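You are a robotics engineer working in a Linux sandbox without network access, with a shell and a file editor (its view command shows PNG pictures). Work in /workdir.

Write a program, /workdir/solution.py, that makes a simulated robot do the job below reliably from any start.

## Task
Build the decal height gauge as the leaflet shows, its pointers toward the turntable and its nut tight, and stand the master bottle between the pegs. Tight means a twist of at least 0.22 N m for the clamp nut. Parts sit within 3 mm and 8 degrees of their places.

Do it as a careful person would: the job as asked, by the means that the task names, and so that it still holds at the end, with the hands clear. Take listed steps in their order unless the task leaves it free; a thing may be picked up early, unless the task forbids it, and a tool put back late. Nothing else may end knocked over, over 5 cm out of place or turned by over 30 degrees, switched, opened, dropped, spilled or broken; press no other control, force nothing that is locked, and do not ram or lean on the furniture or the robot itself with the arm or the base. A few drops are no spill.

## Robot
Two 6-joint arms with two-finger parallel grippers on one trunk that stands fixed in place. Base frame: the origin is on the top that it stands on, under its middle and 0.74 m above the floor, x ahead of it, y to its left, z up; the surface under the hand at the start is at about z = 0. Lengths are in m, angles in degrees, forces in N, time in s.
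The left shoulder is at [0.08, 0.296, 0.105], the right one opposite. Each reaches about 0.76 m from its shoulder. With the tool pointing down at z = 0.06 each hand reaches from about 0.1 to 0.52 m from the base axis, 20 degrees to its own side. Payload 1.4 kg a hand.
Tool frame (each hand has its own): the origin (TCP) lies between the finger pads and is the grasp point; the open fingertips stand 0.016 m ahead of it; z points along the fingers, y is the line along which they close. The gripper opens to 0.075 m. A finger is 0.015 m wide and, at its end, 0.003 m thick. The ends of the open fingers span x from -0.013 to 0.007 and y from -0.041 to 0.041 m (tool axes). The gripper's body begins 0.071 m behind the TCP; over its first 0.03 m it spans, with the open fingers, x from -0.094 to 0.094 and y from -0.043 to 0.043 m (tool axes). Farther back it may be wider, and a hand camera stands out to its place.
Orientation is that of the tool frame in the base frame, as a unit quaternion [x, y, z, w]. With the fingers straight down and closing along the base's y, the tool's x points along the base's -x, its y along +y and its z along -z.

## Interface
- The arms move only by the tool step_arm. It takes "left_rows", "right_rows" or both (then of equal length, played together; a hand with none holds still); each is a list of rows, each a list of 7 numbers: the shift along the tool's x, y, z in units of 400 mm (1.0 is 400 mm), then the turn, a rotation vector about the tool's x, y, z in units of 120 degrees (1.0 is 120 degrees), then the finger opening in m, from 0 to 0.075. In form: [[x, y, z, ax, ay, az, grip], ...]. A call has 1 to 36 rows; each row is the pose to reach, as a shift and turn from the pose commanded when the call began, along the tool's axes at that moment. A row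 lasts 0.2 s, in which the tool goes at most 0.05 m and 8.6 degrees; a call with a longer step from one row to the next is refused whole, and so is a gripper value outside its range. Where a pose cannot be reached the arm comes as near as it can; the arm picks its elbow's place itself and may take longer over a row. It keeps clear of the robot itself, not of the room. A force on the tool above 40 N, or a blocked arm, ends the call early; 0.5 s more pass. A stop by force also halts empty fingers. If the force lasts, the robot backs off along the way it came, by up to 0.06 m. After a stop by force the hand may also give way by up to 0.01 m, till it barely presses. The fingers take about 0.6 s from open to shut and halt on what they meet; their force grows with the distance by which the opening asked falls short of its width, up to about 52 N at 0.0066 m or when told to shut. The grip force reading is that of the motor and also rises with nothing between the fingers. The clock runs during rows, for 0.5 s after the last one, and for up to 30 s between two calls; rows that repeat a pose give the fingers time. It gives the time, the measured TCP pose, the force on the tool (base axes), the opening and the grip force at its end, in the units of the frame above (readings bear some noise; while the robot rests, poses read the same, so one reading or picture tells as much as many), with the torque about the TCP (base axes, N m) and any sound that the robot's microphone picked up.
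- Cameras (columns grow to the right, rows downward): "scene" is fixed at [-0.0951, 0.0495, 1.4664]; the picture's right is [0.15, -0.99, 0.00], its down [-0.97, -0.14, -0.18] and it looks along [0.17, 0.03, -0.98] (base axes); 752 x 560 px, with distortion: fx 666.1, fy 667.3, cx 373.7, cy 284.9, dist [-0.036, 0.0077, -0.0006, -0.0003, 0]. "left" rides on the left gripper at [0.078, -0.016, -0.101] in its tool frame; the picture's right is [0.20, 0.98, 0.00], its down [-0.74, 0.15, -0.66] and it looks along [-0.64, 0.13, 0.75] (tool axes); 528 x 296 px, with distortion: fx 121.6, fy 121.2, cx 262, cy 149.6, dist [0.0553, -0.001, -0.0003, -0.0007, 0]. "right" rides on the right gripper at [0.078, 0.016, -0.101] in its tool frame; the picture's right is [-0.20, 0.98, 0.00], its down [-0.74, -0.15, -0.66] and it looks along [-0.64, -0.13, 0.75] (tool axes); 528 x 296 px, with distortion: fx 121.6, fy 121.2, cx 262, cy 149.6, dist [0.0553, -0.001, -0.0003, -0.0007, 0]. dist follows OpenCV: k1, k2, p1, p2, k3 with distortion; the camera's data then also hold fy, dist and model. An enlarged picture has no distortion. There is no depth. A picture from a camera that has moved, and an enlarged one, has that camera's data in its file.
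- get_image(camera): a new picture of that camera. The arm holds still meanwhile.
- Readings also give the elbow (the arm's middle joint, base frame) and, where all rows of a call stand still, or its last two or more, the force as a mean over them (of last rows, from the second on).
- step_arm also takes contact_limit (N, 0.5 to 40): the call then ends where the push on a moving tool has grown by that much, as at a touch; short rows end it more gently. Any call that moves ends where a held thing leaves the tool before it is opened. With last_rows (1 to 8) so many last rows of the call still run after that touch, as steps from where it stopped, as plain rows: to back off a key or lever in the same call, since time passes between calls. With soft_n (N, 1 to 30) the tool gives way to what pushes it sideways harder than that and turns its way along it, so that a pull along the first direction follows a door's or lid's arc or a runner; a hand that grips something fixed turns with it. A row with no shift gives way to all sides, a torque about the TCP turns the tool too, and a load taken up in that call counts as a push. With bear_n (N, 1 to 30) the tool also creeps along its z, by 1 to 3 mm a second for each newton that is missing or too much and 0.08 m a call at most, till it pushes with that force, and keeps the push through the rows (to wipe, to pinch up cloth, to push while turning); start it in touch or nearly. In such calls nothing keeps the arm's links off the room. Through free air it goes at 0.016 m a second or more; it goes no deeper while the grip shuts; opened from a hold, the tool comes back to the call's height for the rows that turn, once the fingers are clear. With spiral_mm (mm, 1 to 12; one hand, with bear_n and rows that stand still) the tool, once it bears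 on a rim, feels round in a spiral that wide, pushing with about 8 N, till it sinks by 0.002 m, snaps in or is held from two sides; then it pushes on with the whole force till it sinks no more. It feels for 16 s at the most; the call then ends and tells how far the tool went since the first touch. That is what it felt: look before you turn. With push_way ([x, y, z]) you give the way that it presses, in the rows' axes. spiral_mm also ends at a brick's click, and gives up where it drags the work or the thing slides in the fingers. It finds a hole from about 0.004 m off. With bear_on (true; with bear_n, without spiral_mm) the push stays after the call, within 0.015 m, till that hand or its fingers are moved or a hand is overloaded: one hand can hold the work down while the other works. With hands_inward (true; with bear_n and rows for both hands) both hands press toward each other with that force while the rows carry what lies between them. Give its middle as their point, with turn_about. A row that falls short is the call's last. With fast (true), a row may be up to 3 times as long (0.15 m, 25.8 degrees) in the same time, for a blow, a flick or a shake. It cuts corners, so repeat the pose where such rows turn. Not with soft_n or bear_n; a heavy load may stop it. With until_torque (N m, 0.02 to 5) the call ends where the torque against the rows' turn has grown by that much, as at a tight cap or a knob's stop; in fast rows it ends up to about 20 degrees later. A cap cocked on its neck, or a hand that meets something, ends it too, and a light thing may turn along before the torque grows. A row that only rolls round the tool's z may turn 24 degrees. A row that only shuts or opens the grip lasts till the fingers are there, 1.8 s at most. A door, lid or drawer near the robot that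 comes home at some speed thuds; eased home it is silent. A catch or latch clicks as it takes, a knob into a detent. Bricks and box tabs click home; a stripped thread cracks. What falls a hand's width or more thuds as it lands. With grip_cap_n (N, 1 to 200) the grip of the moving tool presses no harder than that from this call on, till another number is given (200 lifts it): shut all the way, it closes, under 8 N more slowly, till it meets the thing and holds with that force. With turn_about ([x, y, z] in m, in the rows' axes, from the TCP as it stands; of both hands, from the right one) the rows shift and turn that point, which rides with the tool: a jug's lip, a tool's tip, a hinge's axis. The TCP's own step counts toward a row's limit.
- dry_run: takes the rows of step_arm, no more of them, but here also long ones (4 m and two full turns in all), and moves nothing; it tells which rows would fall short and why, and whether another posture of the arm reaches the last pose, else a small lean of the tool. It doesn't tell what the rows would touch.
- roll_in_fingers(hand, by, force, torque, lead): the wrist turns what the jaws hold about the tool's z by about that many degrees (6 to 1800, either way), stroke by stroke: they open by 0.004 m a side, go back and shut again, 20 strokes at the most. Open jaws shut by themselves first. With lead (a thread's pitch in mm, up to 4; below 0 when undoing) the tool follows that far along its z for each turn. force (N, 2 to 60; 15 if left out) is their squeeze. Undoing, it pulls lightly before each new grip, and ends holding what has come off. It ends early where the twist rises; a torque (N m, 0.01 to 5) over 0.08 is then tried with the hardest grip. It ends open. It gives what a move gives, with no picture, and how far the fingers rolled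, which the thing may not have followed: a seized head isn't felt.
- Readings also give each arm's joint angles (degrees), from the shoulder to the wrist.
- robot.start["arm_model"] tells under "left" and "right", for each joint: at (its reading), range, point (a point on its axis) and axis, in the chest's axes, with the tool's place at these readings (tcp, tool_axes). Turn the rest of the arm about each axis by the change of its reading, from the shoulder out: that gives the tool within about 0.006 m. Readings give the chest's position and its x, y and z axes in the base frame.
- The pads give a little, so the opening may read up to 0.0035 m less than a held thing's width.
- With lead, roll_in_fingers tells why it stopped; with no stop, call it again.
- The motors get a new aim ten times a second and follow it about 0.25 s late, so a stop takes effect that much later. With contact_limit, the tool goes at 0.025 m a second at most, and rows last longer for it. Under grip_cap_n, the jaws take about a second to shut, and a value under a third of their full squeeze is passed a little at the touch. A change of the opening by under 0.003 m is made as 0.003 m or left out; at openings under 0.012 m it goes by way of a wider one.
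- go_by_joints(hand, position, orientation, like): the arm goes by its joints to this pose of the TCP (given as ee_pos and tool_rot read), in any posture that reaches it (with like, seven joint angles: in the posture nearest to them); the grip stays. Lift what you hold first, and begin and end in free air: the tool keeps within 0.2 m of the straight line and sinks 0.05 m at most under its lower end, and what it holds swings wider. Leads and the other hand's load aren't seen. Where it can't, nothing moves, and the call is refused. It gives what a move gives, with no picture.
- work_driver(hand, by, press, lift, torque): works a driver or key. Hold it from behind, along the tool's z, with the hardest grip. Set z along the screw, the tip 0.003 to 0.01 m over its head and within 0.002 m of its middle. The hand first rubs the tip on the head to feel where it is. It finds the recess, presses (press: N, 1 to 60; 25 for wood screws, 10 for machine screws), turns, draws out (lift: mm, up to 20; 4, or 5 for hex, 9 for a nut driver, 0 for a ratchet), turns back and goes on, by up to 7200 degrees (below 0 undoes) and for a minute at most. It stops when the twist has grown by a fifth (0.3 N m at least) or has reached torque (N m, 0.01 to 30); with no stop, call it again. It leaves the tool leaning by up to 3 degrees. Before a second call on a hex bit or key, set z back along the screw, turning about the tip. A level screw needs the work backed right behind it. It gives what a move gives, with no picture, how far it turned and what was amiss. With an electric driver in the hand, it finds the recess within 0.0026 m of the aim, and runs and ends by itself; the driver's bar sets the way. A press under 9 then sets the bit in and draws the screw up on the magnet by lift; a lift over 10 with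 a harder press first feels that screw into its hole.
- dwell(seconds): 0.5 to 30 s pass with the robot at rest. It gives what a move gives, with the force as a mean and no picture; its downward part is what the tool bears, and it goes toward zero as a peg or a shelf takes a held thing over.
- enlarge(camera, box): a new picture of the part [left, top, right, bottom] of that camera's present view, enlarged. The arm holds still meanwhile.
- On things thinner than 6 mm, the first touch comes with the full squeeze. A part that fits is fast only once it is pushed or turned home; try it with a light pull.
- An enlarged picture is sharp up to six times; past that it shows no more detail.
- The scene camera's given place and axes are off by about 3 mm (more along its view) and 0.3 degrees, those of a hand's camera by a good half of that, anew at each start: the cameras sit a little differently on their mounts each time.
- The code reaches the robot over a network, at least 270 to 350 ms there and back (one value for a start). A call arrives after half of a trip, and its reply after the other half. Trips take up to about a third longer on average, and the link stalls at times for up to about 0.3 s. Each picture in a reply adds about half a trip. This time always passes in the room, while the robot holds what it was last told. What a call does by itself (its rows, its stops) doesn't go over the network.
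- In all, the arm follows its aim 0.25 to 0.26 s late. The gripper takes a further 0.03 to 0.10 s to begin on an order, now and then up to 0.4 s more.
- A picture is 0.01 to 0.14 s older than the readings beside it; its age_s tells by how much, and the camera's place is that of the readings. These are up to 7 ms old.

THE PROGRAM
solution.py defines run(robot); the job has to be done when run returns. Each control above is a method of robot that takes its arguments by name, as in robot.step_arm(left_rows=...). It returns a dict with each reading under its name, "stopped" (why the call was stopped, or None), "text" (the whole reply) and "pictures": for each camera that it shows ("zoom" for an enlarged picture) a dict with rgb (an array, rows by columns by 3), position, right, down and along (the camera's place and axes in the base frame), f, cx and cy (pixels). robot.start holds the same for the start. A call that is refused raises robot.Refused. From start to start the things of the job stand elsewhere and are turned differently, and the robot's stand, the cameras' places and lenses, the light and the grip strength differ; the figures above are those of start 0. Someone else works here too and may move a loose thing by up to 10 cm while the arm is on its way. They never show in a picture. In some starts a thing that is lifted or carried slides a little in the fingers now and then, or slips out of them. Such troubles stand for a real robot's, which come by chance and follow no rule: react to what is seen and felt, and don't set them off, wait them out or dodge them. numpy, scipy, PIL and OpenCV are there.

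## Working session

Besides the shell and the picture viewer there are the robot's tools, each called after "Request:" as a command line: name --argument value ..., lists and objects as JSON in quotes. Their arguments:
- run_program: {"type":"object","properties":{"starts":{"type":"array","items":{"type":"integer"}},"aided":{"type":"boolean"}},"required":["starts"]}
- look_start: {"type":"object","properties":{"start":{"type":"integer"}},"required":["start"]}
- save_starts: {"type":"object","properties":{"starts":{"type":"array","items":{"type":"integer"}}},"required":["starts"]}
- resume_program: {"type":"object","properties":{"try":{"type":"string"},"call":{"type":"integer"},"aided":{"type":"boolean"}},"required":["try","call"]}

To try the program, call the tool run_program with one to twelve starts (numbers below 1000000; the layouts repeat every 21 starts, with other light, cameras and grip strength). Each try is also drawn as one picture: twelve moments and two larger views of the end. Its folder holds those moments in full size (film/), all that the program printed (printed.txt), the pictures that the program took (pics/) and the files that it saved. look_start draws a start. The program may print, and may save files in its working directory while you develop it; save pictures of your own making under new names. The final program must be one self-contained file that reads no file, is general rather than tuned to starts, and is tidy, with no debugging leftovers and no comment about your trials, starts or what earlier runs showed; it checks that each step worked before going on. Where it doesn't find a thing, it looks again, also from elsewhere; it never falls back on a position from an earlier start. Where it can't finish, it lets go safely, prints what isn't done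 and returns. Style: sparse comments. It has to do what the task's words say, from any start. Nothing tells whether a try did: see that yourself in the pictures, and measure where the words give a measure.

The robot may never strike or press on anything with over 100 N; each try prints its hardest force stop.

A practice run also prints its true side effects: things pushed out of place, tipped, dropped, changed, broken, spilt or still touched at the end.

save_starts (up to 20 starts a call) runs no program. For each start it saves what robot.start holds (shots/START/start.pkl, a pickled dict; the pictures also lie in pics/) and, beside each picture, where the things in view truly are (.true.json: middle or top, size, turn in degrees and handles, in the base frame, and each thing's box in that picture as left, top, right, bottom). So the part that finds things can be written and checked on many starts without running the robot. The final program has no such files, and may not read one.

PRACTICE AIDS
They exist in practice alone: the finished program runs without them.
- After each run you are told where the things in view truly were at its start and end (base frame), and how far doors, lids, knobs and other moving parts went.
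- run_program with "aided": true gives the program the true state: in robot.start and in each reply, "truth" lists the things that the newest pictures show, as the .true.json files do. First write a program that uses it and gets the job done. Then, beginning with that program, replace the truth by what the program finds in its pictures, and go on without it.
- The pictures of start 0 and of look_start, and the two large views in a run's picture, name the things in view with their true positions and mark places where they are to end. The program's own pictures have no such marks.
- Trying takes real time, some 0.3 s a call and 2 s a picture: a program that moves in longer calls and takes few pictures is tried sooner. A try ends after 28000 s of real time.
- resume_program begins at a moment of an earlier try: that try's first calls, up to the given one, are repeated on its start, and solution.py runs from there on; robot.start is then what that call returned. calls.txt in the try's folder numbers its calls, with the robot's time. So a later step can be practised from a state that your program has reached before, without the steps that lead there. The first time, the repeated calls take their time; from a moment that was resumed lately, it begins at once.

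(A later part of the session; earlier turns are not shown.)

```bash
cd /workdir; cat src/j_build.py
```

```text
from i_job import *
# ---
STUD_TOP, SQUARE_TOP = 0.206, 0.179  # Above the column's foot.
THREAD = 0.007  # Where the nut meets the thread, above its home.
HOVER = 0.004


class Builder(Explorer):
    """Takes the parts to their seats."""

    def __init__(self, robot):
        super().__init__(robot)
        plate, cross, column, spindle = self.plate, self.things['cross'], self.things['column'], shift(SPINDLE * MM)
        self.seats = {'bush': Station(spindle @ shift(z=0.012), plate, 0.022),
                      'bearing': Station(spindle @ shift(z=0.012), plate, 0.022),
                      'cross': Station(spindle @ shift(z=0.023) @ spin(45 * DEG), plate, 0.011),
                      'column': Station(shift(SOCKET * MM, 0, 0.013), plate, 0.019),
                      'bottle': Station(shift(z=0.014), cross, 0.016)}
        for name, turn in zip(PEGS, QUARTERS):
            self.seats[name] = Station(turn @ shift(PEG_CIRCLE * MM, 0, 0.003), cross, 0.011)
        z = 0.024
        for name in STACK + ['washer']:
            self.seats[name] = Station(shift(z=z), column, STUD_TOP - z, True)
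            z += KINDS[name].height
        self.home, self.tight = Station(shift(z=z), column), False
        self.seats['nut'] = Station(shift(z=z + THREAD), column, STUD_TOP - z - THREAD, True)

    @staticmethod
    def tool_for(arm, T):
        """The pose of the tool that brings what it holds to T."""
        return T @ inv(arm.load.pose) @ arm.pose

    def jostle(self, station):
        """The cross turns at a touch, and the column has play in its socket."""
        if station.parent is self.things['cross']:
            station.parent.loosen(spread(0.1, (0, 0, 3)))
        if station.threaded:
            station.parent.loosen(spread(0, (0.3, 0.3, 0.7)))

    def still_there(self, arm, thing, spot):
        """Looks from a hand that has come over a part whether its plan for that spot still holds."""
        was = thing.pose
        seen = [self.look(arm, [thing], spot, radius)[0] for radius in (0.1, 0.02 + min(thing.kind.shape.radius, 0.04))]
        thing.misses = int(not any(seen))
        return not self.catch_up() and norm(apply(thing.pose @ inv(was), spot) - spot) < 0.012

    @staticmethod
    def take_hold(arm, thing, stance):
        """Closed jaws centre a part and square it up; they leave how far in it sits and its pitch as they were."""
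        felt = inv(arm.fingers.pose) @ thing.pose @ stance.tool
        off, pitch = (apply(felt, PAD) - PAD) * [1, 0, 1], rotvec(felt[:3, :3])[1]
        doubt = 1 + 6 * norm(rotvec(stance.slant[:3, :3]))
        thing.attach(arm.fingers, shift(*PAD + off) @ spin(pitch, 1) @ shift(*-PAD) @ inv(stance.tool),
                     spread((0.8 * doubt, 0.2, 0.8 * doubt), (0.4, doubt, 0.4)), PAD)
        thing.play, arm.load, arm.payload = spread((4, 0.3, 4), (1, 6, 1)), thing, thing.kind.weight

    def pick(self, thing, move):
        """Takes a part up; False if it turns out to be elsewhere."""
        arm, stance = move.arm, move.pick

        def grasp(height=0.0):
            return shift(z=height) @ thing.pose @ stance.tool @ stance.slant @ inv(arm.fingers.local)

        self.travel(arm, arm.solve(grasp(stance.rise)), stance.opening)
        if not self.still_there(arm, thing, apply(grasp(), PAD)):
            return False
        ahead, arm.exit, arm.span = grasp()[:3, 2] * [1, 1, 0], grasp(stance.rise), move.grip.width
        arm.glide(shift(*ahead / (norm(ahead) + 1e-9) * max(move.grip.ahead, -0.004)) @ grasp(HOVER))
        self.look(arm, [thing], apply(grasp(), PAD), 0.012 + min(thing.kind.shape.radius, 0.04))
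        for attempt in range(3):
            if not arm.glide(grasp(), 0.012, free=attempt == 1):
                raise Trouble(f'the hand met something beside the {thing.name}')
            miss = inv(grasp() @ shift(*PAD)) @ arm.pose @ shift(*PAD)
            if norm(miss[:3, 3]) < 1.4 * MM and norm(rotvec(miss[:3, :3])) < 2 * DEG:
                break
        before = arm.pose
        arm.set_grip(0.0)
        if not arm.holds:
            arm.set_grip(stance.opening)
            thing.loosen(thing.play)
            raise Trouble(f'the fingers did not close on the {thing.name}')
        self.take_hold(arm, thing, stance)
        if not arm.glide(shift(z=stance.rise) @ before, 0.04) or not arm.holds:
            raise Trouble(f'the {thing.name} did not come up')
        arm.exit = None
        return True

    def draw_near(self, thing, pull):
        """Pulls a part that no hand can grip where it is."""
        arm = pull.arm

        def tool(height, way=0.0):
            return shift(*thing.pose[:3, 3] + way + height * EZ) @ pull.tool @ inv(arm.fingers.local)

        self.travel(arm, arm.solve(tool(0.025)), 0.0)
        if not self.still_there(arm, thing, thing.middle):
            return
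        arm.exit = tool(0.025)
        for attempt in range(2):
            arm.glide(tool(0.009))
            self.look(arm, [thing], thing.middle, 0.04)
        arm.glide(tool(-MM), 0.012, free=False)
        arm.glide(tool(-MM, pull.way), 0.025, free=False)
        gone = (arm.pose - tool(0.0))[:3, 3] * [1, 1, 0]
        arm.exit = tool(0.025, gone)
        self.settle(thing, shift(*gone) @ thing.pose, 30)
        self.leave(arm)
        self.look_for(thing, thing.middle)

    def line_up(self, arm, station, turn):
        """Brings the held part right over the mouth of its station."""
        thing, height = arm.load, station.depth + HOVER
        focus = [thing] + [station.parent] * (station.parent not in (None, self.plate))
        for attempt in range(6):
            foot = station.at(height)[:3, 3]
            size = min(thing.kind.shape.radius, 0.045) + 0.014 + 0.15 * (thing.kind.height > 0.1)
            middle = foot + [0, 0, 0.3 * thing.kind.height * (thing.kind.height > 0.1)]
            self.look(arm, focus, middle, 0.11 if attempt == 0 else size)
            if thing.kind.height > 0.1 and station.parent:
                self.look(arm, focus, foot, 0.04 + thing.kind.shape.high[0])
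            miss = inv(station.at(height) @ turn) @ thing.pose
            off, askew = norm(miss[:3, 3] * [1, 1, 0.3]), norm(rotvec(miss[:3, :3]))
            if attempt and off < (1.3 + 2 * (station.parent is None)) * MM and askew < 1.5 * DEG:
                return
            if not arm.glide(self.tool_for(arm, station.at(height) @ turn), 0.035) or not arm.holds:
                raise Trouble(f'the {thing.name} could not be lined up')

    def sink(self, arm, station, turn, height):
        """Lowers the held part to a height over its seat, working it about if it catches; tells whether it got there."""
        thing = arm.load
        for radius in (0, 1.5 * MM, 3 * MM):
            if radius:
                circle = [twist([radius * math.cos(a), radius * math.sin(a), 0, 0, 0, 25 * radius * math.sin(2 * a)])
                          for a in np.arange(16) * math.pi / 8]
                arm.slide(arm.solve(self.tool_for(arm, station.at(height) @ turn @ np.array(circle))), calm=0)
            done = arm.glide(self.tool_for(arm, station.at(height) @ turn), 0.03, free=False)
            self.jostle(station)
            if not arm.holds:
                raise Trouble(f'the {thing.name} left the fingers')
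            if not done or station.height_of(thing.pose) < max(height + 2.5 * MM, 4 * MM):
                return done
        return False

    def insert(self, move, turn):
        arm, station = move.arm, move.station
        end = move.place.short or -1.5 * MM
        mouths = [station.depth, station.depth - STUD_TOP + SQUARE_TOP][:1 + station.threaded]
        for attempt in range(3):
            self.line_up(arm, station, turn)
            if all(self.sink(arm, station, turn, height) for height in [h - 0.006 for h in mouths if h - 0.008 > end] + [end]):
                return
            arm.glide(shift(z=station.depth + HOVER - station.height_of(arm.load.pose)) @ arm.pose, 0.03, free=False)
        raise Trouble(f'the {arm.load.name} does not go home')

    def square_cross(self, arm):
        """Turns the cross back to its bearing by the peg that a hand still holds in it."""
        cross, seat = self.things['cross'], self.seats['cross'].at(0)
        for attempt in range(2):
            seen = self.look(arm, [cross], cross.middle, 0.065)[0]
            error = yaw_of(inv(seat) @ cross.pose)
            if not seen or abs(error) < 2.2 * DEG:
                return
            arm.glide(seat @ spin(-error) @ inv(seat) @ arm.aimed_pose, 0.01, free=False)
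            cross.attach(self.plate, cross.local @ spin(-error), spread((0.3, 0.3, 0.15), (0.2, 0.2, 2)))

    def release(self, move, turn):
        arm, station, thing = move.arm, move.station, move.arm.load
        T = thing.pose
        arm.set_grip(move.place.opening)
        arm.load, arm.payload = None, 0.0
        if station.parent:
            self.put_on(thing, station, station.local)
        else:
            self.settle(thing, shift(*(T - station.local @ turn)[:2, 3]) @ station.local @ turn, 2)

    @staticmethod
    def put_on(thing, station, local):
        turnable = bool(thing.kind.folds)
        thing.attach(station.parent, local, spread((0.5, 0.5, 2), (0.7, 0.7, 1.2 * turnable)))
        thing.known, thing.misses, thing.play = True, 0, spread((1, 1, 6), (3, 3, 5 * turnable))

    def leave(self, arm):
        """Takes a hand straight back to where it left the free air."""
        if arm.exit is not None:
            way_out, arm.exit = arm.exit, None
            arm.glide(way_out, free=False) if arm.load else arm.dart(way_out, 0.4)

    def check_seat(self, arm, thing, seen=()):
        """Looks whether a part that was let go at its seat sits there; else, how far it got."""
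        station, turnable = self.seats[thing.name], bool(thing.kind.folds)
        size = min(thing.kind.shape.radius, 0.05) + 0.02
        self.jostle(station)
        if not any([*seen, *self.look(arm, [thing], station.at(0.01)[:3, 3], size)]):
            self.look_along(arm, thing, station)
        height = station.height_of(thing.pose)
        if height > 3 * MM or norm((inv(station.at(0)) @ thing.pose)[:2, 2]) > 6 * DEG:
            raise Trouble(f'the {thing.name} is not on its seat')
        thing.attach(station.parent, shift(z=-height * (thing.name != 'nut')) @ thing.local,
                     spread((0.3, 0.3, 0.15), (0.2, 0.2, 0.8 * turnable)))
        thing.placed, thing.play = True, spread(0.3, (0.5, 0.5, 4 * turnable))

    def look_along(self, arm, thing, station):
        """Searches the whole way onto a station for a part that may have stuck there."""
        rest = shift(z=-station.height_of(thing.pose)) @ thing.pose
        view = self.glance(arm.camera, station.at(station.depth / 2)[:3, 3], 0.03 + station.depth / 2 + thing.kind.height)
        thing.known = False
        self.track_all(view)
        screens = self.screens(view, thing)
        best = max((self.judge(view, thing, shift(z=z) @ rest, screens, True) for z in np.arange(0, station.depth + 0.004, 0.004)),
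                   key=lambda sighting: sighting.score)
        if best.score < 0.4:
            self.settle(thing, rest, 30)
            thing.misses = 1
            raise Trouble(f'the {thing.name} is not at its seat')
        self.put_on(thing, station, inv(station.parent.pose) @ best.pose @ twist(best.fit.motion))

    def place(self, move):
        arm, station, thing = move.arm, move.station, move.arm.load
        turn = move.place.tool @ inv(move.pick.tool)
        aside = self.plate.pose[:3, 0] * 0.02 * (station is self.seats['bottle'])
        self.travel(arm, arm.solve(self.tool_for(arm, shift(*aside) @ station.at(move.place.rise) @ turn)))
        try:
            self.insert(move, turn)
            if thing.name in PEGS and station.parent:
                self.square_cross(arm)
        finally:
            arm.exit = shift(z=move.place.rise - station.height_of(thing.pose)) @ arm.pose
        self.release(move, turn)
        seen = self.look(arm, [thing], station.at(0.01)[:3, 3], min(thing.kind.shape.radius, 0.05) + 0.02)
        self.leave(arm)
        if station.parent:
            self.check_seat(arm, thing, seen)

    def put_down(self, arm):
        """Puts what a hand holds on a free place of the bench."""
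        thing, room, moves = arm.load, self.room(arm), []
        key, held = (grip(arm.span / MM, 0), 0), Stance(0.0, inv(thing.local))
        for rest in thing.kind.rests:
            stations = free_stations(self, room, thing, rest)
            for station, places in zip(stations, stances(room, thing.kind, stations, {key: held.tool})):
                move = best_move(arm, {key: held}, places, station)
                moves.append(move._replace(cost=move.cost + 5 * (not stands(rest))))
        if cheapest(moves).cost == math.inf:
            raise Trouble(f'no place to put the {thing.name} down')
        self.place(cheapest(moves))

    def regain(self, arm):
        """After a mishap: gets the hand free and finds out what became of the part that it held."""
        thing = arm.load
        if thing is None or arm.holds:
            return self.leave(arm)
        station, T = self.seats[thing.name], thing.pose
        arm.load, arm.payload = None, 0.0
        arm.set_grip(arm.span + 2 * SPARE)
        self.settle(thing, T, 30)
        thing.misses = 1
        self.leave(arm)
        if (station.parent.placed or station.parent is self.plate) and norm((T - station.at(0))[:2, 3]) < 0.008:
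            self.put_on(thing, station, station.local)
            self.check_seat(arm, thing)

    def find_again(self, thing):
        """Makes sure that a part, and all that stands tall and loose, is where it is believed to be."""
        self.catch_up()
        for other in self.known():
            if other is thing or other.name in ('bottle', 'column') and not other.placed:
                self.track_all(self.glance(self.scene, other.middle, 0.2))
        self.catch_up()
        self.survey([other for other in self.missing() if other is thing or other.kind.height > 0.03])
        if not thing.known:
            raise Trouble(f'the {thing.name} is nowhere to be seen')

    def source_of(self, thing):
        T, seat = thing.pose, self.seats[thing.name]
        if thing.parent:
            return Station(T, None, max(seat.depth - seat.height_of(T), 0.0), seat.threaded)
        depths = [fixture.kind.height - T[2, 3] for fixture in map(self.things.get, ('rack', 'holder'))
                  if fixture.known and clearance(T[:3, 3] + MM * EZ, fixture.pose, fixture.kind.solids) < 0]
        return Station(T, None, max(depths, default=0.0))

    def next_step(self, thing):
        """The part to handle next for the sake of this one, and how: itself, or one that is in its way."""
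        source, seat = self.source_of(thing), self.seats[thing.name]
        step = Planner(self, thing, source).plan(seat)
        near = [other for other in self.known() if other.name in ORDER and other.parent is None and other is not thing
                and min(norm((other.middle - T[:3, 3])[:2]) for T in (thing.pose, seat.at(0))) < 0.08 + 1.2 * other.kind.height]
        near.sort(key=lambda other: -other.kind.height)
        for count, other in enumerate(near if step.cost > 12 else (), 1):
            if Planner(self, thing, source, near[:count]).plan(seat).cost < step.cost - 5:
                aside = Planner(self, other, self.source_of(other)).move_aside()
                if aside.cost < 10:
                    return other, aside
        if step.cost == math.inf:
            raise Trouble(f'no hand can take the {thing.name} to its seat')
        return thing, step

    def advance(self, thing):
        self.find_again(thing)
        part, step = self.next_step(thing)
        arm, pulls = step.arm, isinstance(step, Pull)
        postures = [step.angles] if pulls else np.linspace(step.pick.angles, step.place.angles, 4)
        self.park(arm.other, postures)
        arm.shunned.append(postures[0])
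        if pulls:
            return self.draw_near(part, step)
        if self.pick(part, step):
            arm.shunned[-1] = postures[-1]
            self.place(step)
        arm.shunned.pop()

    def fit_part(self, thing):
        mishap = False
        for arm in self.arms:
            arm.shunned = []
        for attempt in range(16):
            try:
                for arm in self.arms if mishap else ():
                    self.regain(arm)
                    if arm.load:
                        self.put_down(arm)
                mishap = False
                if not thing.placed:
                    self.advance(thing)
            except Trouble as trouble:
                print(trouble)
                mishap = True
            if thing.placed:
                return
        raise Trouble(f'the {thing.name} could not be fitted')
```

```bash
cd /workdir; cat src/k_nut.py dev/w.py; ls dev; cat dev/rv.py dev/t.py dev/ck.py
```

```text
from j_build import *
# ---
TWIST = 0.42  # N m beyond the joints' friction; well over what counts as tight.
NUT_GAP = 0.052


class Fitter(Builder):
    """Screws the nut down. The wrist cannot stand upright that high, so the whole hand swings about the stud."""

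    def widest_swing(self, nut):
        """The arm, its grasp and the turns about the stud, clockwise, of the longest free stroke."""
        yaws, swings = np.arange(360, -360, -6) * DEG, []
        for arm in self.arms:
            room = Room(self, arm, alone=True)
            for (hold, tilt), tool in grasps(nut.kind, np.eye(4)).items():
                angles = arm.solve(self.home.at(0.01) @ spin(yaws) @ tool)
                free = (arm.leeway(angles) > 5 * DEG) & (np.abs(angles[:, 4]) < 60 * DEG) & (0 < tilt < 55 * DEG)
                if free.any():
                    free[free] = room.gaps(angles[free], NUT_GAP, None, True) > 0.003
                steps = np.flatnonzero(free)
                stroke = max(np.split(steps, np.flatnonzero(np.diff(steps) > 1) + 1), key=len)
                if len(stroke) > 7:
                    swings.append((len(stroke) - 15 * norm(nut.middle - arm.origin[:3, 3]) - 3 * tilt, arm, tool, yaws[stroke]))
        if not swings:
            raise Trouble('no hand can turn the nut')
        return max(swings, key=lambda swing: swing[0])[1:]

    @staticmethod
    def twist_on(arm):
        """The clockwise torque about the stud that the motors read."""
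        force, torque = (np.array(arm.reply[arm.hand + key]) for key in ('_force', '_ft_torque'))
        return torque[2] - np.cross(arm.pose[:3, :3] @ PAD, force)[2]

    def tighten(self):
        nut, heights, idle = self.things['nut'], [], []
        arm, tool, yaws = self.widest_swing(nut)

        def poses(yaw, above=0.0):
            return self.home.at(self.home.height_of(nut.pose) + above) @ spin(yaw) @ tool @ inv(arm.fingers.local)

        def turned():
            return middle + wrap(yaw_of(inv(self.home.at(0) @ spin(middle)) @ arm.fingers.pose @ inv(tool)))

        def swing(to, grip, press=0.0, **options):
            shares = np.linspace(0, 1, int(abs(to - turned()) / (6.2 * DEG)) + 2)
            return arm.sweep(arm.solve(poses(turned() + (to - turned()) * shares, -press * shares)), grip, **options)

        def measure():
            nut.loosen(spread((0.1, 0.1, 0.7), (0.3, 0.3, 0)))
            if self.look(arm, [nut], nut.middle - [0, 0, 0.005], 0.03)[0]:
                heights.append(self.home.height_of(nut.pose))

        def inch_on():
            """Turns on in small steps; True once the twist is reached."""
            friction = np.clip(np.median(idle), 0.08, 0.25) if idle else 0.15
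            for yaw in np.arange(turned() - 4 * DEG, yaws[-1], -4 * DEG):
                arm.play(arm.aims_for(arm.solve(poses(np.full(2, yaw)))))
                if self.twist_on(arm) > friction + TWIST:
                    return True
            return False

        middle, arm.span = yaws.mean(), nut.kind.grips[0].width
        self.park(arm.other, arm.solve(poses(yaws[::3], 0.02)))
        self.travel(arm, arm.solve(poses(middle, 0.025)), NUT_GAP)
        self.look(arm, [nut], nut.middle, 0.05)
        arm.exit = poses(middle, 0.025)
        arm.glide(poses(middle))
        for stroke in range(20 + int(4 * math.pi * THREAD / 0.00125 / np.ptp(yaws))):
            swing(yaws[0], NUT_GAP)
            measure()
            stalled = len(heights) > 3 and heights[-4] - heights[-1] < 0.3 * MM
            free = swing(yaws[-1], 0.0, 0.005 if stalled else 0.002, until_torque=0.25)
            if not arm.holds:
                raise Trouble('the fingers missed the nut')
            if free:
                idle.append(self.twist_on(arm))
            elif inch_on():
                if self.home.height_of(nut.pose) < 1.5 * MM:
                    break
                swing(yaws[0], 0.0)
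        else:
            raise Trouble('the nut does not come tight')
        twist = self.twist_on(arm)
        # Tightening drags the column and its pointers to the end of their play; this brings them back.
        swing(turned() + 4.5 * DEG, 0.0)
        arm.set_grip(NUT_GAP)
        swing(middle, NUT_GAP)
        self.leave(arm)
        self.tight = True
        print(f'nut tightened; the motors read {twist:.2f} N m')

    def clamp(self):
        for attempt in range(3):
            try:
                return self.tighten()
            except Trouble as trouble:
                print(trouble)
                for arm in self.arms:
                    if arm.exit is not None:
                        arm.set_grip(NUT_GAP)
                        self.leave(arm)
        raise Trouble('the nut could not be tightened')

    def build(self):
        if not self.plate.known:
            self.get_ready()
            self.survey([self.things[name] for name in ORDER + ['leaflet']])
        for name in ORDER:
            if name == 'bottle' and not self.tight:
                self.clamp()
            if not self.things[name].placed:
                self.fit_part(self.things[name])

    def stand_back(self):
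        for arm in self.arms:
            try:
                self.leave(arm)
                if arm.load:
                    self.put_down(arm)
            except Trouble as trouble:
                print(trouble)
            if not arm.load and self.plate.known:
                self.park(arm)


def run(robot):
    fitter = Fitter(robot)
    try:
        fitter.build()
    except (Trouble, robot.Refused) as trouble:
        print(trouble)
    fitter.stand_back()
    undone = [name for name in ORDER if not fitter.things[name].placed] + ['tightening the nut'] * (not fitter.tight)
    print('not done: ' + ', '.join(undone) if undone else 'done')
import os, pickle, glob, time, traceback, types
STOP = None
KN = {'bronze bush': 'bush', 'thrust bearing': 'bearing', 'turntable cross': 'cross', 'centring peg': 'peg', 'square column': 'column',
      'thick washer': 'washer', 'clamp nut': 'nut', 'master bottle': 'bottle'}
np.set_printoptions(precision=1, suppress=True, linewidth=200)


class Spy:
    k = 0

    def __init__(self, robot):
        self.r, self.start, self.Refused, self.n, self.t, self.truth = robot, robot.start, robot.Refused, 0, robot.start['time_s'], None

    def __getattr__(self, name):
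        def call(**kw):
            self.n += 1
            r = getattr(self.r, name)(**kw)
            self.t = r.get('time_s', self.t)
            if r.get('pictures'): self.truth = r.get('truth'); self.k += 1
            odd = [l for l in r['text'].split('\n') if 'sound' in l.lower() or 'reach' in l or 'heard' in l]
            if r.get('stopped') or odd: LOG('  !!', name, r.get('stopped'), odd)
            return r
        return call


def LOG(*a):
    with open('log.txt', 'a') as f: print(f'{SPY.n:4d} {SPY.t:6.1f}', *a, file=f)


_print = print
def print(*a, **k):
    _print(*a, **k)
    if not k: LOG('** ', *a)


def overlay(W, view):
    im = np.ascontiguousarray(view.rgb[..., ::-1]); eye = inv(view.camera.pose)
    for t in W.known():
        f = view.cache.get(t.name)
        if f is None: continue
        o = Outline(view, t.kind.shape, eye @ t.pose, W.screens(view, t))
        for p in view.pixels(apply(eye @ t.pose, o.P))[::2]:
            cv2.circle(im, tuple(np.round(p * 16).astype(int).tolist()), 6, (0, 255, 255) if f.score >= SEEN else (0, 0, 255), -1, cv2.LINE_AA, 4)
    return im


class Dev(Fitter):
    def twist_on(self, arm):
        r = arm.reply; n = inv(self.home.at(0)) @ arm.pose @ shift(*PAD); tw = Fitter.twist_on(arm)
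        LOG(f'  nut h {self.home.height_of(self.things["nut"].pose) * 1000:.2f} pad', n[:3, 3] * 1000, f'yaw {math.atan2(n[1, 1], n[0, 1]) / DEG:.1f} gap {arm.gap * 1000:.1f} tw {tw:.2f}')
        return tw

    def clamp(self):
        self.save('clamp'); LOG('== clamp'); super().clamp()

    def frames(self):
        out = {'scene': self.scene, **self.things}
        for a in self.arms: out.update({a.hand + 'root': a.root, a.hand + 'cam': a.camera, a.hand + 'fing': a.fingers, a.hand: a})
        return out

    def save(self, tag):
        F = self.frames(); names = {id(v): k for k, v in F.items()}; st = {}
        for k, f in F.items():
            d = {n: v for n, v in vars(f).items() if n not in ('belief', 'robot', 'other', 'kind', 'cached', 'camera', 'fingers', 'root', 'reply')}
            for n in ('parent', 'load'):
                if d.get(n) is not None: d[n] = names[id(d[n])]
            st[k] = d
        start = {k: v for k, v in self.first.items() if k != 'pictures'}
        start['pictures'] = {k: {**p, 'rgb': p['rgb'].shape} for k, p in self.first['pictures'].items()}
        pickle.dump(dict(st=st, tight=self.tight, x=self.belief.x, P=self.belief.P.astype(np.float64), start=start, n=SPY.n), open(f'ck_{SPY.n:04d}_{tag.replace(" ", "_")}.pkl', 'wb'))

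    def restore(self, ck):
        self.tight = ck.get('tight', False); F = self.frames(); self.belief.x, self.belief.P = ck['x'], ck['P']
        for k, d in ck['st'].items():
            for n, v in d.items():
                if n in ('low', 'high', 'ball_links', 'ball_places', 'radii'): continue
                setattr(F[k], n, F[v] if n in ('parent', 'load') and v is not None else v)

    def true_pose(self, thing):
        best = None
        for t in SPY.truth or ():
            if KN.get(t['name'], t['name']) == thing.name.rstrip(' 1234'):
                yaw = t['yaw'] * DEG; p = np.array([*t['centre'][:2], t['foot_top_z'][0]])
                if 'pointer' in thing.name: yaw += np.pi; p[:2] -= 0.0245 * np.array([np.cos(yaw), np.sin(yaw)])
                if thing.name == 'cross': yaw += np.pi / 4
                if best is None or norm(p - thing.pose[:3, 3]) < norm(best[0] - thing.pose[:3, 3]): best = p, yaw, t['tilt']
        return best

    def track_all(self, view, focus=()):
        t0 = time.process_time(); out = super().track_all(view, focus); txt = []
        for t in self.known():
            f = view.cache.get(t.name)
            if f is not None and (t in focus or t is self.plate or (f.score < SEEN and f.share > 0.5)):
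                tp = self.true_pose(t); e = ''
                if tp is not None and t in focus: e = f' e={(t.pose[:3, 3] - tp[0]) * 1000}' + (f'y{wrap(yaw_of(t.pose) - tp[1], 2 * np.pi / t.kind.folds) / DEG:.1f}' if t.kind.folds else '') + f't{tp[2]:.0f}'
                txt.append(f'{t.name} {f.score:.2f}/{f.share:.1f}{e}')
        fs = [view.cache[s].score for s in FINGERS.values() if view.cache.get(s)]
        LOG(f'    see {view.camera.name} z{view.f / view.camera.focal[0]:.1f}', '; '.join(txt), f'fing {np.round(fs, 2).tolist()}' if fs else '', f'{time.process_time() - t0:.1f}s')
        with open('views.pkl', 'ab') as f: pickle.dump(dict(n=SPY.n, k=SPY.k, cam=view.camera.name, f=view.f, centre=view.centre, eye=view.camera.pose, poses={t.name: t.pose for t in self.known()}, truth=SPY.truth, arms=[(a.fingers.pose, a.gap) for a in self.arms]), f)
        os.makedirs('ov', exist_ok=True); cv2.imwrite(f'ov/{SPY.n:04d}.jpg', overlay(self, view), [1, 88])
        return out

    def find(self, view, thing, *a):
        ok = super().find(view, thing, *a)
        if ok: LOG('    found', thing.name, thing.pose[:3, 3] * 1000, f'up {thing.pose[2, 2]:.1f}')
        return ok

    def fit_part(self, thing):
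        self.save(thing.name); LOG('==', thing.name)
        if thing.name == STOP: raise Trouble('dev stop')
        return super().fit_part(thing)

    def pick(self, thing, move):
        LOG(f' pick {thing.name} {move.arm.hand} grip {thing.kind.grips.index(move.grip)} tilt {math.acos(-(thing.pose @ move.pick.tool)[2, 2]) / DEG:.0f} slant {norm(rotvec(move.pick.slant[:3, :3])) / DEG:.0f} cost {move.cost:.1f} short {move.place.short * 1000:.0f}', 'relay' * (move.station.parent is None))
        return super().pick(thing, move)

    def draw_near(self, thing, pull):
        LOG(f' pull {thing.name} {pull.arm.hand} cost {pull.cost:.1f}', pull.way * 1000); return super().draw_near(thing, pull)

    def next_step(self, thing):
        t0 = time.process_time()
        try: return super().next_step(thing)
        finally: LOG(f'  planned in {time.process_time() - t0:.1f}s')

    def take_hold(self, arm, thing, stance):
        super().take_hold(arm, thing, stance); d = thing.local @ stance.tool
        LOG(f'  held gap {arm.gap * 1000:.1f} off', (apply(d, PAD) - PAD) * 1000, rotvec(d[:3, :3]) / DEG)

    def sink(self, arm, station, turn, height):
        m = inv(station.at(0) @ turn) @ arm.load.pose; ok = super().sink(arm, station, turn, height); n = inv(station.at(0) @ turn) @ arm.load.pose
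        LOG(f'  sink to {height * 1000:.1f}: from', m[:3, 3] * 1000, rotvec(m[:3, :3]) / DEG, 'got', n[:3, 3] * 1000, rotvec(n[:3, :3]) / DEG, ok, 'F', arm.reply[arm.hand + '_force'])
        return ok

    def travel(self, arm, angles, grip=None):
        t0 = time.process_time()
        super().travel(arm, angles, grip); LOG(f'  travel {arm.hand}', arm.q / DEG, f'{time.process_time() - t0:.1f}s')


_glide = Arm.glide
def glide(self, T, speed=0.035, free=True):
    ok = _glide(self, T, speed, free); d = inv(T) @ self.pose
    if free or not self.load: LOG('   glide err', (self.pose - T)[:3, 3] * 1000, f'{norm(rotvec(d[:3, :3])) / DEG:.1f} pay {self.payload:.1f} droop', self.droop / DEG, 'F', self.reply[self.hand + '_force'])
    return ok
Arm.glide = glide


_play = Arm.play
def play(self, aims, grip=None, **o):
    q0, a0 = self.q.copy(), self.aim.copy(); ok = _play(self, aims, grip, **o)
    with open('moves.pkl', 'ab') as f: pickle.dump(dict(n=SPY.n, hand=self.hand, q0=q0, a0=a0, aims=np.array(aims), q=self.q, pay=self.payload, held=bool(self.load), ok=ok, F=self.reply[self.hand + '_force'], M=self.reply[self.hand + '_ft_torque']), f)
    return ok
Arm.play = play
def run(robot):
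    global SPY
    SPY = Spy(robot); ck = None
    if os.path.exists('/workdir/resume.txt') and robot.start['time_s'] > 0:
        ck = pickle.load(open(glob.glob('/workdir/runs/' + open('/workdir/resume.txt').read().strip())[0], 'rb'))
        for p in ck['start']['pictures'].values(): p['rgb'] = np.zeros(p['rgb'], np.uint8)
        SPY.start, SPY.n = ck['start'], ck['n']
    W = Dev(SPY); W.first = SPY.start
    if ck:
        W.restore(ck)
        for a in W.arms: a.sure = False; a.droop = np.array([0, 0.2, 0.2, 0, 0, 0]) * DEG
    try:
        W.build(); print('DONE')
    except Exception as e:
        LOG(traceback.format_exc()); print(repr(e))
    W.save('end')
    W.stand_back()
an7.py
bias.py
bundle.py
ck.py
colours.pkl
colours.py
data.py
dbg.py
det.py
e1.py
e2.py
e3.py
e4.py
e5.py
e6.py
e7.py
e8.py
fing.py
hs.py
kin.py
lf.py
lg.sh
meas.py
mesh.py
mont.py
mv.py
near.py
plan.py
probe.py
probe2.py
probe3.py
probe4.py
ref.py
rv.py
shapes.py
slide.py
t.py
top.py
true.pkl
vis.py
w.py
x0.py
x1.py
from t import *
def views(run):
    d=glob.glob(f'/workdir/runs/{run}')[0]; pics=sorted(glob.glob(d+'/pics/*_zoom.png')); out={}
    with open(d+'/views.pkl','rb') as f:
        while True:
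            try: e=pickle.load(f)
            except EOFError: break
            out[e['n']]=e
    off=len(pics)-max(e['k'] for e in out.values()) if min(out)>30 else 0
    for e in out.values(): e['png']=pics[e['k']-1+off]
    return out
def view_of(e): return View(None,cv2.imread(e['png'])[...,::-1].copy(),e['f'],e['centre'])
def draw(e,shapes,s=2,box=None):
    v=view_of(e); im=cv2.resize(np.ascontiguousarray(v.rgb[...,::-1]),None,fx=s,fy=s,interpolation=cv2.INTER_CUBIC); im=(255*(im/255.)**0.7).astype(np.uint8)
    for sh,T in shapes:
        T=inv(e['eye'])@T; o=Outline(v,sh,T)
        for p in v.pixels(apply(T,o.P)): cv2.circle(im,tuple(np.round(((p+0.5)*s-0.5)*16).astype(int).tolist()),10,(0,255,255),-1,cv2.LINE_AA,4)
    if box: im=im[box[1]*s:box[3]*s,box[0]*s:box[2]*s]
    return im
def fing(e):
    T,g=e['arms'][e['cam']=='right']; return [(FINGERS[s],T@shift(y=s*g/2)) for s in (1,-1)]
import sys,pickle,glob,json,time,types
sys.path.insert(0,'/workdir/src'); sys.path.insert(0,'/workdir/dev')
from mont import mont
import importlib
_last=sorted(glob.glob('/workdir/src/[a-z]_*.py'))[-1].split('/')[-1][:-3]
globals().update({k:v for k,v in vars(importlib.import_module(_last)).items() if not k.startswith('__')})
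np.set_printoptions(precision=2,suppress=True,linewidth=190)
LAY=list(range(15))+[36,16,38,18,19,20]
def load(s): return pickle.load(open(f'/workdir/runs/{"009" if s<=10 else "010"}_start{s}/log.pkl','rb'))
def start(s): return pickle.load(open(f'/workdir/shots/{s}/start.pkl','rb'))
KN={'bronze bush':'bush','thrust bearing':'bearing','turntable cross':'cross','centring peg':'peg','square column':'column','thick washer':'washer'}
def truth(s):
    out=[]
    for f in sorted(glob.glob(f'/workdir/shots/{s}/pics/*.true.json')):
        for t in json.load(open(f))['things']:
            if not any(t['name']==u['name'] and np.allclose(t['centre'],u['centre'],atol=0.003) for u in out): out.append(t)
    res={}; n=0
    for t in out:
        k=KN.get(t['name'],t['name']); yaw=t['yaw']*DEG; p=np.array([*t['centre'][:2],t['foot_top_z'][0]]); T=None
        if 'pointer' in k: yaw+=np.pi; p[:2]-=0.0245*np.array([np.cos(yaw),np.sin(yaw)])
        if k=='cross': yaw+=np.pi/4
        if k not in KINDS: continue
        T=pose(turns(2,yaw),p)
        if t['tilt']>30: T=shift(*p[:2],0)@spin(yaw)@KINDS[k].rests[1]
        if k=='peg': n+=1; k=f'peg {n}'
        res[k]=T
    return res
def plate_of(s):
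    P={0:(0.297,0.178,90),5:(0.37,-0.005,180),8:(0.195,0.23,90),18:(0.188,-0.124,135)}
    for k in (1,9,13,14,36,38): P[k]=(0.295,0.23,90)
    for k in (7,11,12,16,19): P[k]=(0.295,-0.17,90)
    for k in (2,3,4,6,10,20): P[k]=(0.371,0.1656,45)
    x,y,a=P[s]; return pose(turns(2,a*DEG),(x,y,0))
def overlay(W,view,s=1,balls=False,names=False):
    im=cv2.resize(np.ascontiguousarray(view.rgb[...,::-1]),None,fx=s,fy=s,interpolation=cv2.INTER_CUBIC); eye=inv(view.camera.pose)
    items=[(t.kind.shape,t.pose,t) for t in W.known()]
    for a in W.arms: items+=[(sh,T,sh) for sh,T in a.finger_poses() if a.camera is view.camera]
    for sh,T,t in items:
        o=Outline(view,sh,eye@T,W.screens(view,t))
        for p in view.pixels(apply(eye@T,o.P)): cv2.circle(im,tuple(np.round(((p+0.5)*s-0.5)*16).astype(int).tolist()),8,(0,255,255),-1,cv2.LINE_AA,4)
        if names and len(o.P) and hasattr(t,'name'): cv2.putText(im,t.name,tuple((view.pixels(apply(eye@T,sh.middle))*s+[8,0]).astype(int).tolist()),0,0.4,(255,255,255),1,cv2.LINE_AA)
    if balls:
        sc=W.screens(view)
        for c,r in zip(sc.centres,sc.radii):
            if c[2]>0.1: cv2.circle(im,tuple((view.pixels(c)*s).astype(int).tolist()),int(r/c[2]*view.f*s),(255,0,255),1,cv2.LINE_AA)
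    return im
def views_of(W,l):
    for a in W.arms: a.take_reading(l[0]['r'])
    cams={'scene':W.scene,'left':W.arms[0].camera,'right':W.arms[1].camera}
    return [mk(e['r']['pictures']['zoom'],cams[e['cam']]) for e in l[2:]]
def mk(p,cam): return View(cam,p['rgb'],p['f'],(p['cx'],p['cy']))
import sys, os, glob, pickle, importlib.util
import numpy as np
spec = importlib.util.spec_from_file_location('sol', '/workdir/solution.py'); S = importlib.util.module_from_spec(spec); spec.loader.exec_module(S)
globals().update({k: v for k, v in vars(S).items() if not k.startswith('__') and k != 'print'})
class Fake:
    class Refused(Exception): pass
def load(pat):
    ck = pickle.load(open(sorted(glob.glob('/workdir/runs/' + pat))[-1], 'rb'))
    for p in ck['start']['pictures'].values(): p['rgb'] = np.zeros(p['rgb'], np.uint8)
    r = Fake(); r.start = ck['start']; W = S.Dev(r); W.restore(ck); return W
def nearest(W, arm, n=6):
    b = arm.balls(arm.frames); out = []
    for t in W.known():
        if t is arm.load: continue
        g = clearance(b, t.pose, t.kind.solids) - arm.radii
        for i in np.argsort(g)[:3]: out.append((round(g[i] * 1000, 1), t.name, int(arm.ball_links[i]), (arm.ball_places[i] * 1000).round().tolist(), arm.radii[i]))
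    return sorted(out)[:n]
```

```bash
cd /workdir; cat dev/lg.sh; dev/lg.sh 027_start18 0 90 230; echo; dev/lg.sh 027_start6 0 60 200 | grep -v found
```

```text
#!/bin/bash
# lg.sh run from to
awk -v a=${2:-0} -v b=${3:-99999} '$1+0>=a && $1+0<=b' runs/$1*/log.txt | sed -E 's/ +/ /g; s/ [0-9.]+s$//; s/ fing \[.*\]//; s/ droop \[[^]]*\]//; s/\[ /[/g; s/ \]/]/g; s/^ ?([0-9]+) [0-9.]+ /\1 /' | cut -c1-${4:-170}
9 see scene z2.6
9 found plate [183.9 -122.7 -0.] up 1.0
9 found leaflet [441.5 -55.9 0.] up 1.0
9 found bottle [297.5 -23.3 0.] up 1.0
9 found rack [28.5 152.1 -0.] up 1.0
9 found holder [378.9 -141.2 -0.] up 1.0
9 found yellow pointer [334.6 -325.7 -0.] up 1.0
9 found green pointer [480.3 -335.9 -0.] up 1.0
9 found purple pointer [423. -318. 0.] up 1.0
9 found yellow spacer [221.6 -338.8 -0.] up 1.0
9 found orange spacer [359.3 -481.1 -0.] up 1.0
9 found bush [30.1 -76.1 0.] up 1.0
9 found cross [-196.9 19.7 -0.] up 1.0
9 found bearing [204.6 92.1 -0.] up 1.0
9 found washer [130.8 -433.7 -0.] up 1.0
9 found peg 1 [75.7 104.5 3.] up 1.0
9 found peg 2 [12. 168.3 3.] up 1.0
9 found peg 3 [-20. 200.3 3.] up 1.0
9 found peg 4 [43.8 136.4 3.] up 1.0
22 see scene z2.6 plate 0.85/0.6
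23 travel left [-12.5 -25.2 -20. 77. 6.6 -79.2]
24 travel right [19.2 -11.8 -9.9 77.4 18. 52.4]
33 see scene z2.6 plate 0.84/0.5
33 found green spacer [546.1 -246.5 -0.] up 1.0
42 see left z2.7
51 see right z2.7 plate 0.23/0.5; leaflet 0.32/0.8; holder 0.35/1.0; yellow spacer 0.03/1.0; yellow pointer 0.15/1.0; green spacer 0.37/0.9; orange spacer 0.17/1.0; purple pointer 0.40/1.0; washer 0.00/0.7
51 found orange pointer [273.9 -241. 0.] up 1.0
51 found purple spacer [155.4 -300.3 -0.] up 1.0
51 found nut [449.7 -198.7 -0.] up 1.0
52 travel left [-32.1 -26. 19.5 42.8 -30.7 98.1]
53 travel right [68.9 -17.9 6.5 45.6 24.7 93.9]
62 see scene z2.6 plate 0.86/0.5; orange pointer 0.26/1.0
71 see left z2.7 plate 0.67/0.5; bush 0.33/1.0; bearing 0.40/1.0; cross 0.29/1.0; peg 1 0.15/0.9; peg 4 0.18/0.9
71 found column [422.7 -117.2 0.] up 1.0
71 == bush
72 see scene z2.7 plate 0.91/0.1
72 found cross [-199.4 20. -0.] up 1.0
73 see scene z3.9 plate 0.83/0.3
73 found peg 1 [41.9 136.3 3.] up 1.0
74 see scene z3.9 plate 0.80/0.1
74 found peg 4 [74.2 104.3 3.] up 1.0
75 see scene z3.8 plate 0.79/0.1
76 see scene z3.3 plate 0.84/0.1
76 found yellow pointer [332.1 -326.8 0.] up 1.0
77 see scene z3.5
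77 found orange spacer [356.8 -482.1 0.] up 1.0
78 see scene z3.3 plate 0.80/0.3
78 found orange pointer [290. -245. -0.] up 1.0
79 see scene z2.8 plate 0.87/0.5
80 see scene z2.8 plate 0.93/0.2
81 see scene z2.8 plate 0.91/0.3
81 planned in
82 travel left [-5.9 -26.2 -6.5 70.4 0.7 -0.5]
82 pick bush right grip 0 tilt 45 slant 0 cost 4.8 short 0 
84 travel right [103.7 -44.8 65.4 20.5 -9.4 14.9]
85 see right z1.7 plate 0.61/0.2; bush 0.71/1.0 e=[-15.4 7.9 1.3]t0
86 see right z4.8 plate 0.29/0.0; bush 0.71/1.0 e=[-15. 6.7 1.7]t0
87 !! step_arm None ["right hand out of reach, approached as far as the arm can: row 3 (row 3: the arm would meet the robot's body; short by 0.005 m and 0.0 degrees)"]
87 glide err [12.8 -7.8 25.2] 3.8 pay 0.0 F [4.4, -5.2, 15.6]
88 see right z6.0 bush 0.70/1.0 e=[-15. 7.1 1.5]t0
89 !! step_arm None ["right hand out of reach, approached as far as the arm can: row 1 (row 1: the arm would meet the robot's body; short by 0.007 m and 1.0 degrees)"]
89 glide err [13.4 -8.1 29.9] 3.7 pay 0.0 F [3.2, -3.1, 15.1]
89 ** the hand met something beside the bush
 File "solution.py", line 2358, in run
 W.build(); print('DONE')
 ~~~~~~~^^
 File "solution.py", line 2169, in build
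 self.fit_part(self.things[name])
 ~~~~~~~~~~~~~^^^^^^^^^^^^^^^^^^^
 File "solution.py", line 2304, in fit_part
 return super().fit_part(thing)
 ~~~~~~~~~~~~~~~~^^^^^^^
 File "solution.py", line 2057, in fit_part
 raise Trouble(f'the {thing.name} could not be fitted')
<run_path>.Trouble: the bush could not be fitted


9 see scene z2.6
22 see scene z2.6 plate 0.88/0.5
23 travel left [105.9 26.4 -43.7 21.5 12.2 -55.8]
24 travel right [6.8 -21.5 -13.1 80.3 -30.6 91.5]
33 see scene z2.6 plate 0.84/1.0
33 == bush
34 see scene z2.9 plate 0.88/1.0
35 see scene z2.8 plate 0.89/0.3
36 see scene z2.9 plate 0.90/0.7
36 planned in
37 travel right [-8.3 -13.2 -35.3 64.6 -1.3 1.2]
37 pick bush left grip 0 tilt 10 slant 0 cost 0.2 short 0 
38 travel left [-9.2 -5.2 35. 49.1 -0.5 4.4]
39 see left z1.8 plate 0.79/0.9; bush 0.88/1.0 e=[3.9 4.9 0.1]t0
40 see left z4.9 plate 0.67/0.1; bush 0.74/1.0 e=[4.1 4.9 0.1]t0
41 glide err [0.8 -0.1 1.2] 0.2 pay 0.0 F [0.0, -0.1, -0.2]
42 see left z6.0 plate 0.74/0.1; bush 0.88/1.0 e=[4.4 5. 0.2]t0
43 glide err [0.9 -0.7 0.8] 0.2 pay 0.0 F [-0.4, -0.2, -1.1]
44 glide err [-0.2 -0. -0.1] 0.1 pay 0.0 F [-1.6, 1.0, -0.1]
45 held gap 18.9 off [-0.1 -0. -0.] [-0. 0. 0.]
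46 glide err [0.4 0.2 0.1] 0.3 pay 0.2 F [-1.2, 0.6, -0.5]
47 travel left [-15. 20.9 0.4 62.3 2.4 -28.5]
48 see left z1.7 plate 0.91/0.3; bush 0.78/0.9 e=[5.6 5.9 0.1]t1
49 glide err [-1.3 -0.4 -0.3] 0.2 pay 0.2 F [1.2, -0.5, -1.1]
50 see left z6.0 plate 0.90/0.1; bush 0.90/0.9 e=[4.8 5. 0.8]t0
51 glide err [-0.3 -1.5 -0.3] 0.3 pay 0.2 F [0.2, -0.8, -0.2]
52 see left z6.0 plate 0.89/0.1; bush 0.89/0.9 e=[4.4 5.1 0.6]t0
53 glide err [-1.4 -0.9 -0.2] 0.2 pay 0.2 F [0.1, -0.6, 0.3]
54 see left z6.0 plate 0.90/0.1; bush 0.90/0.9 e=[4.4 5.6 0.5]t0
55 glide err [-1.1 -0.1 -0.2] 0.2 pay 0.2 F [1.3, -0.4, -0.7]
56 see left z6.0 plate 0.89/0.1; bush 0.89/0.9 e=[4.9 5.4 1.4]t0
57 sink to 16.0: from [-1.3 0.1 25.7] [0. 0.2 -0.1] got [0.2 -0.3 15.6] [0.2 0.1 -0.1] True F [-1.0, 0.8, 0.1]
58 sink to -1.5: from [0.2 -0.3 15.6] [0.2 0.1 -0.1] got [0.3 -0.4 1.1] [-0.1 -0.2 -0.1] True F [0.6, -0.2, -0.3]
60 see left z4.8 plate 0.92/0.1; bush 0.87/1.0 e=[5.2 5.8 0.1]t0
 File "solution.py", line 2358, in run
 W.build(); print('DONE')
 ~~~~~~~^^
 File "solution.py", line 2169, in build
 self.fit_part(self.things[name])
 ~~~~~~~~~~~~~^^^^^^^^^^^^^^^^^^^
 File "solution.py", line 2304, in fit_part
 return super().fit_part(thing)
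 ~~~~~~~~~~~~~~~~^^^^^^^
 File "solution.py", line 2057, in fit_part
 raise Trouble(f'the {thing.name} could not be fitted')
<run_path>.Trouble: the orange pointer could not be fitted
```

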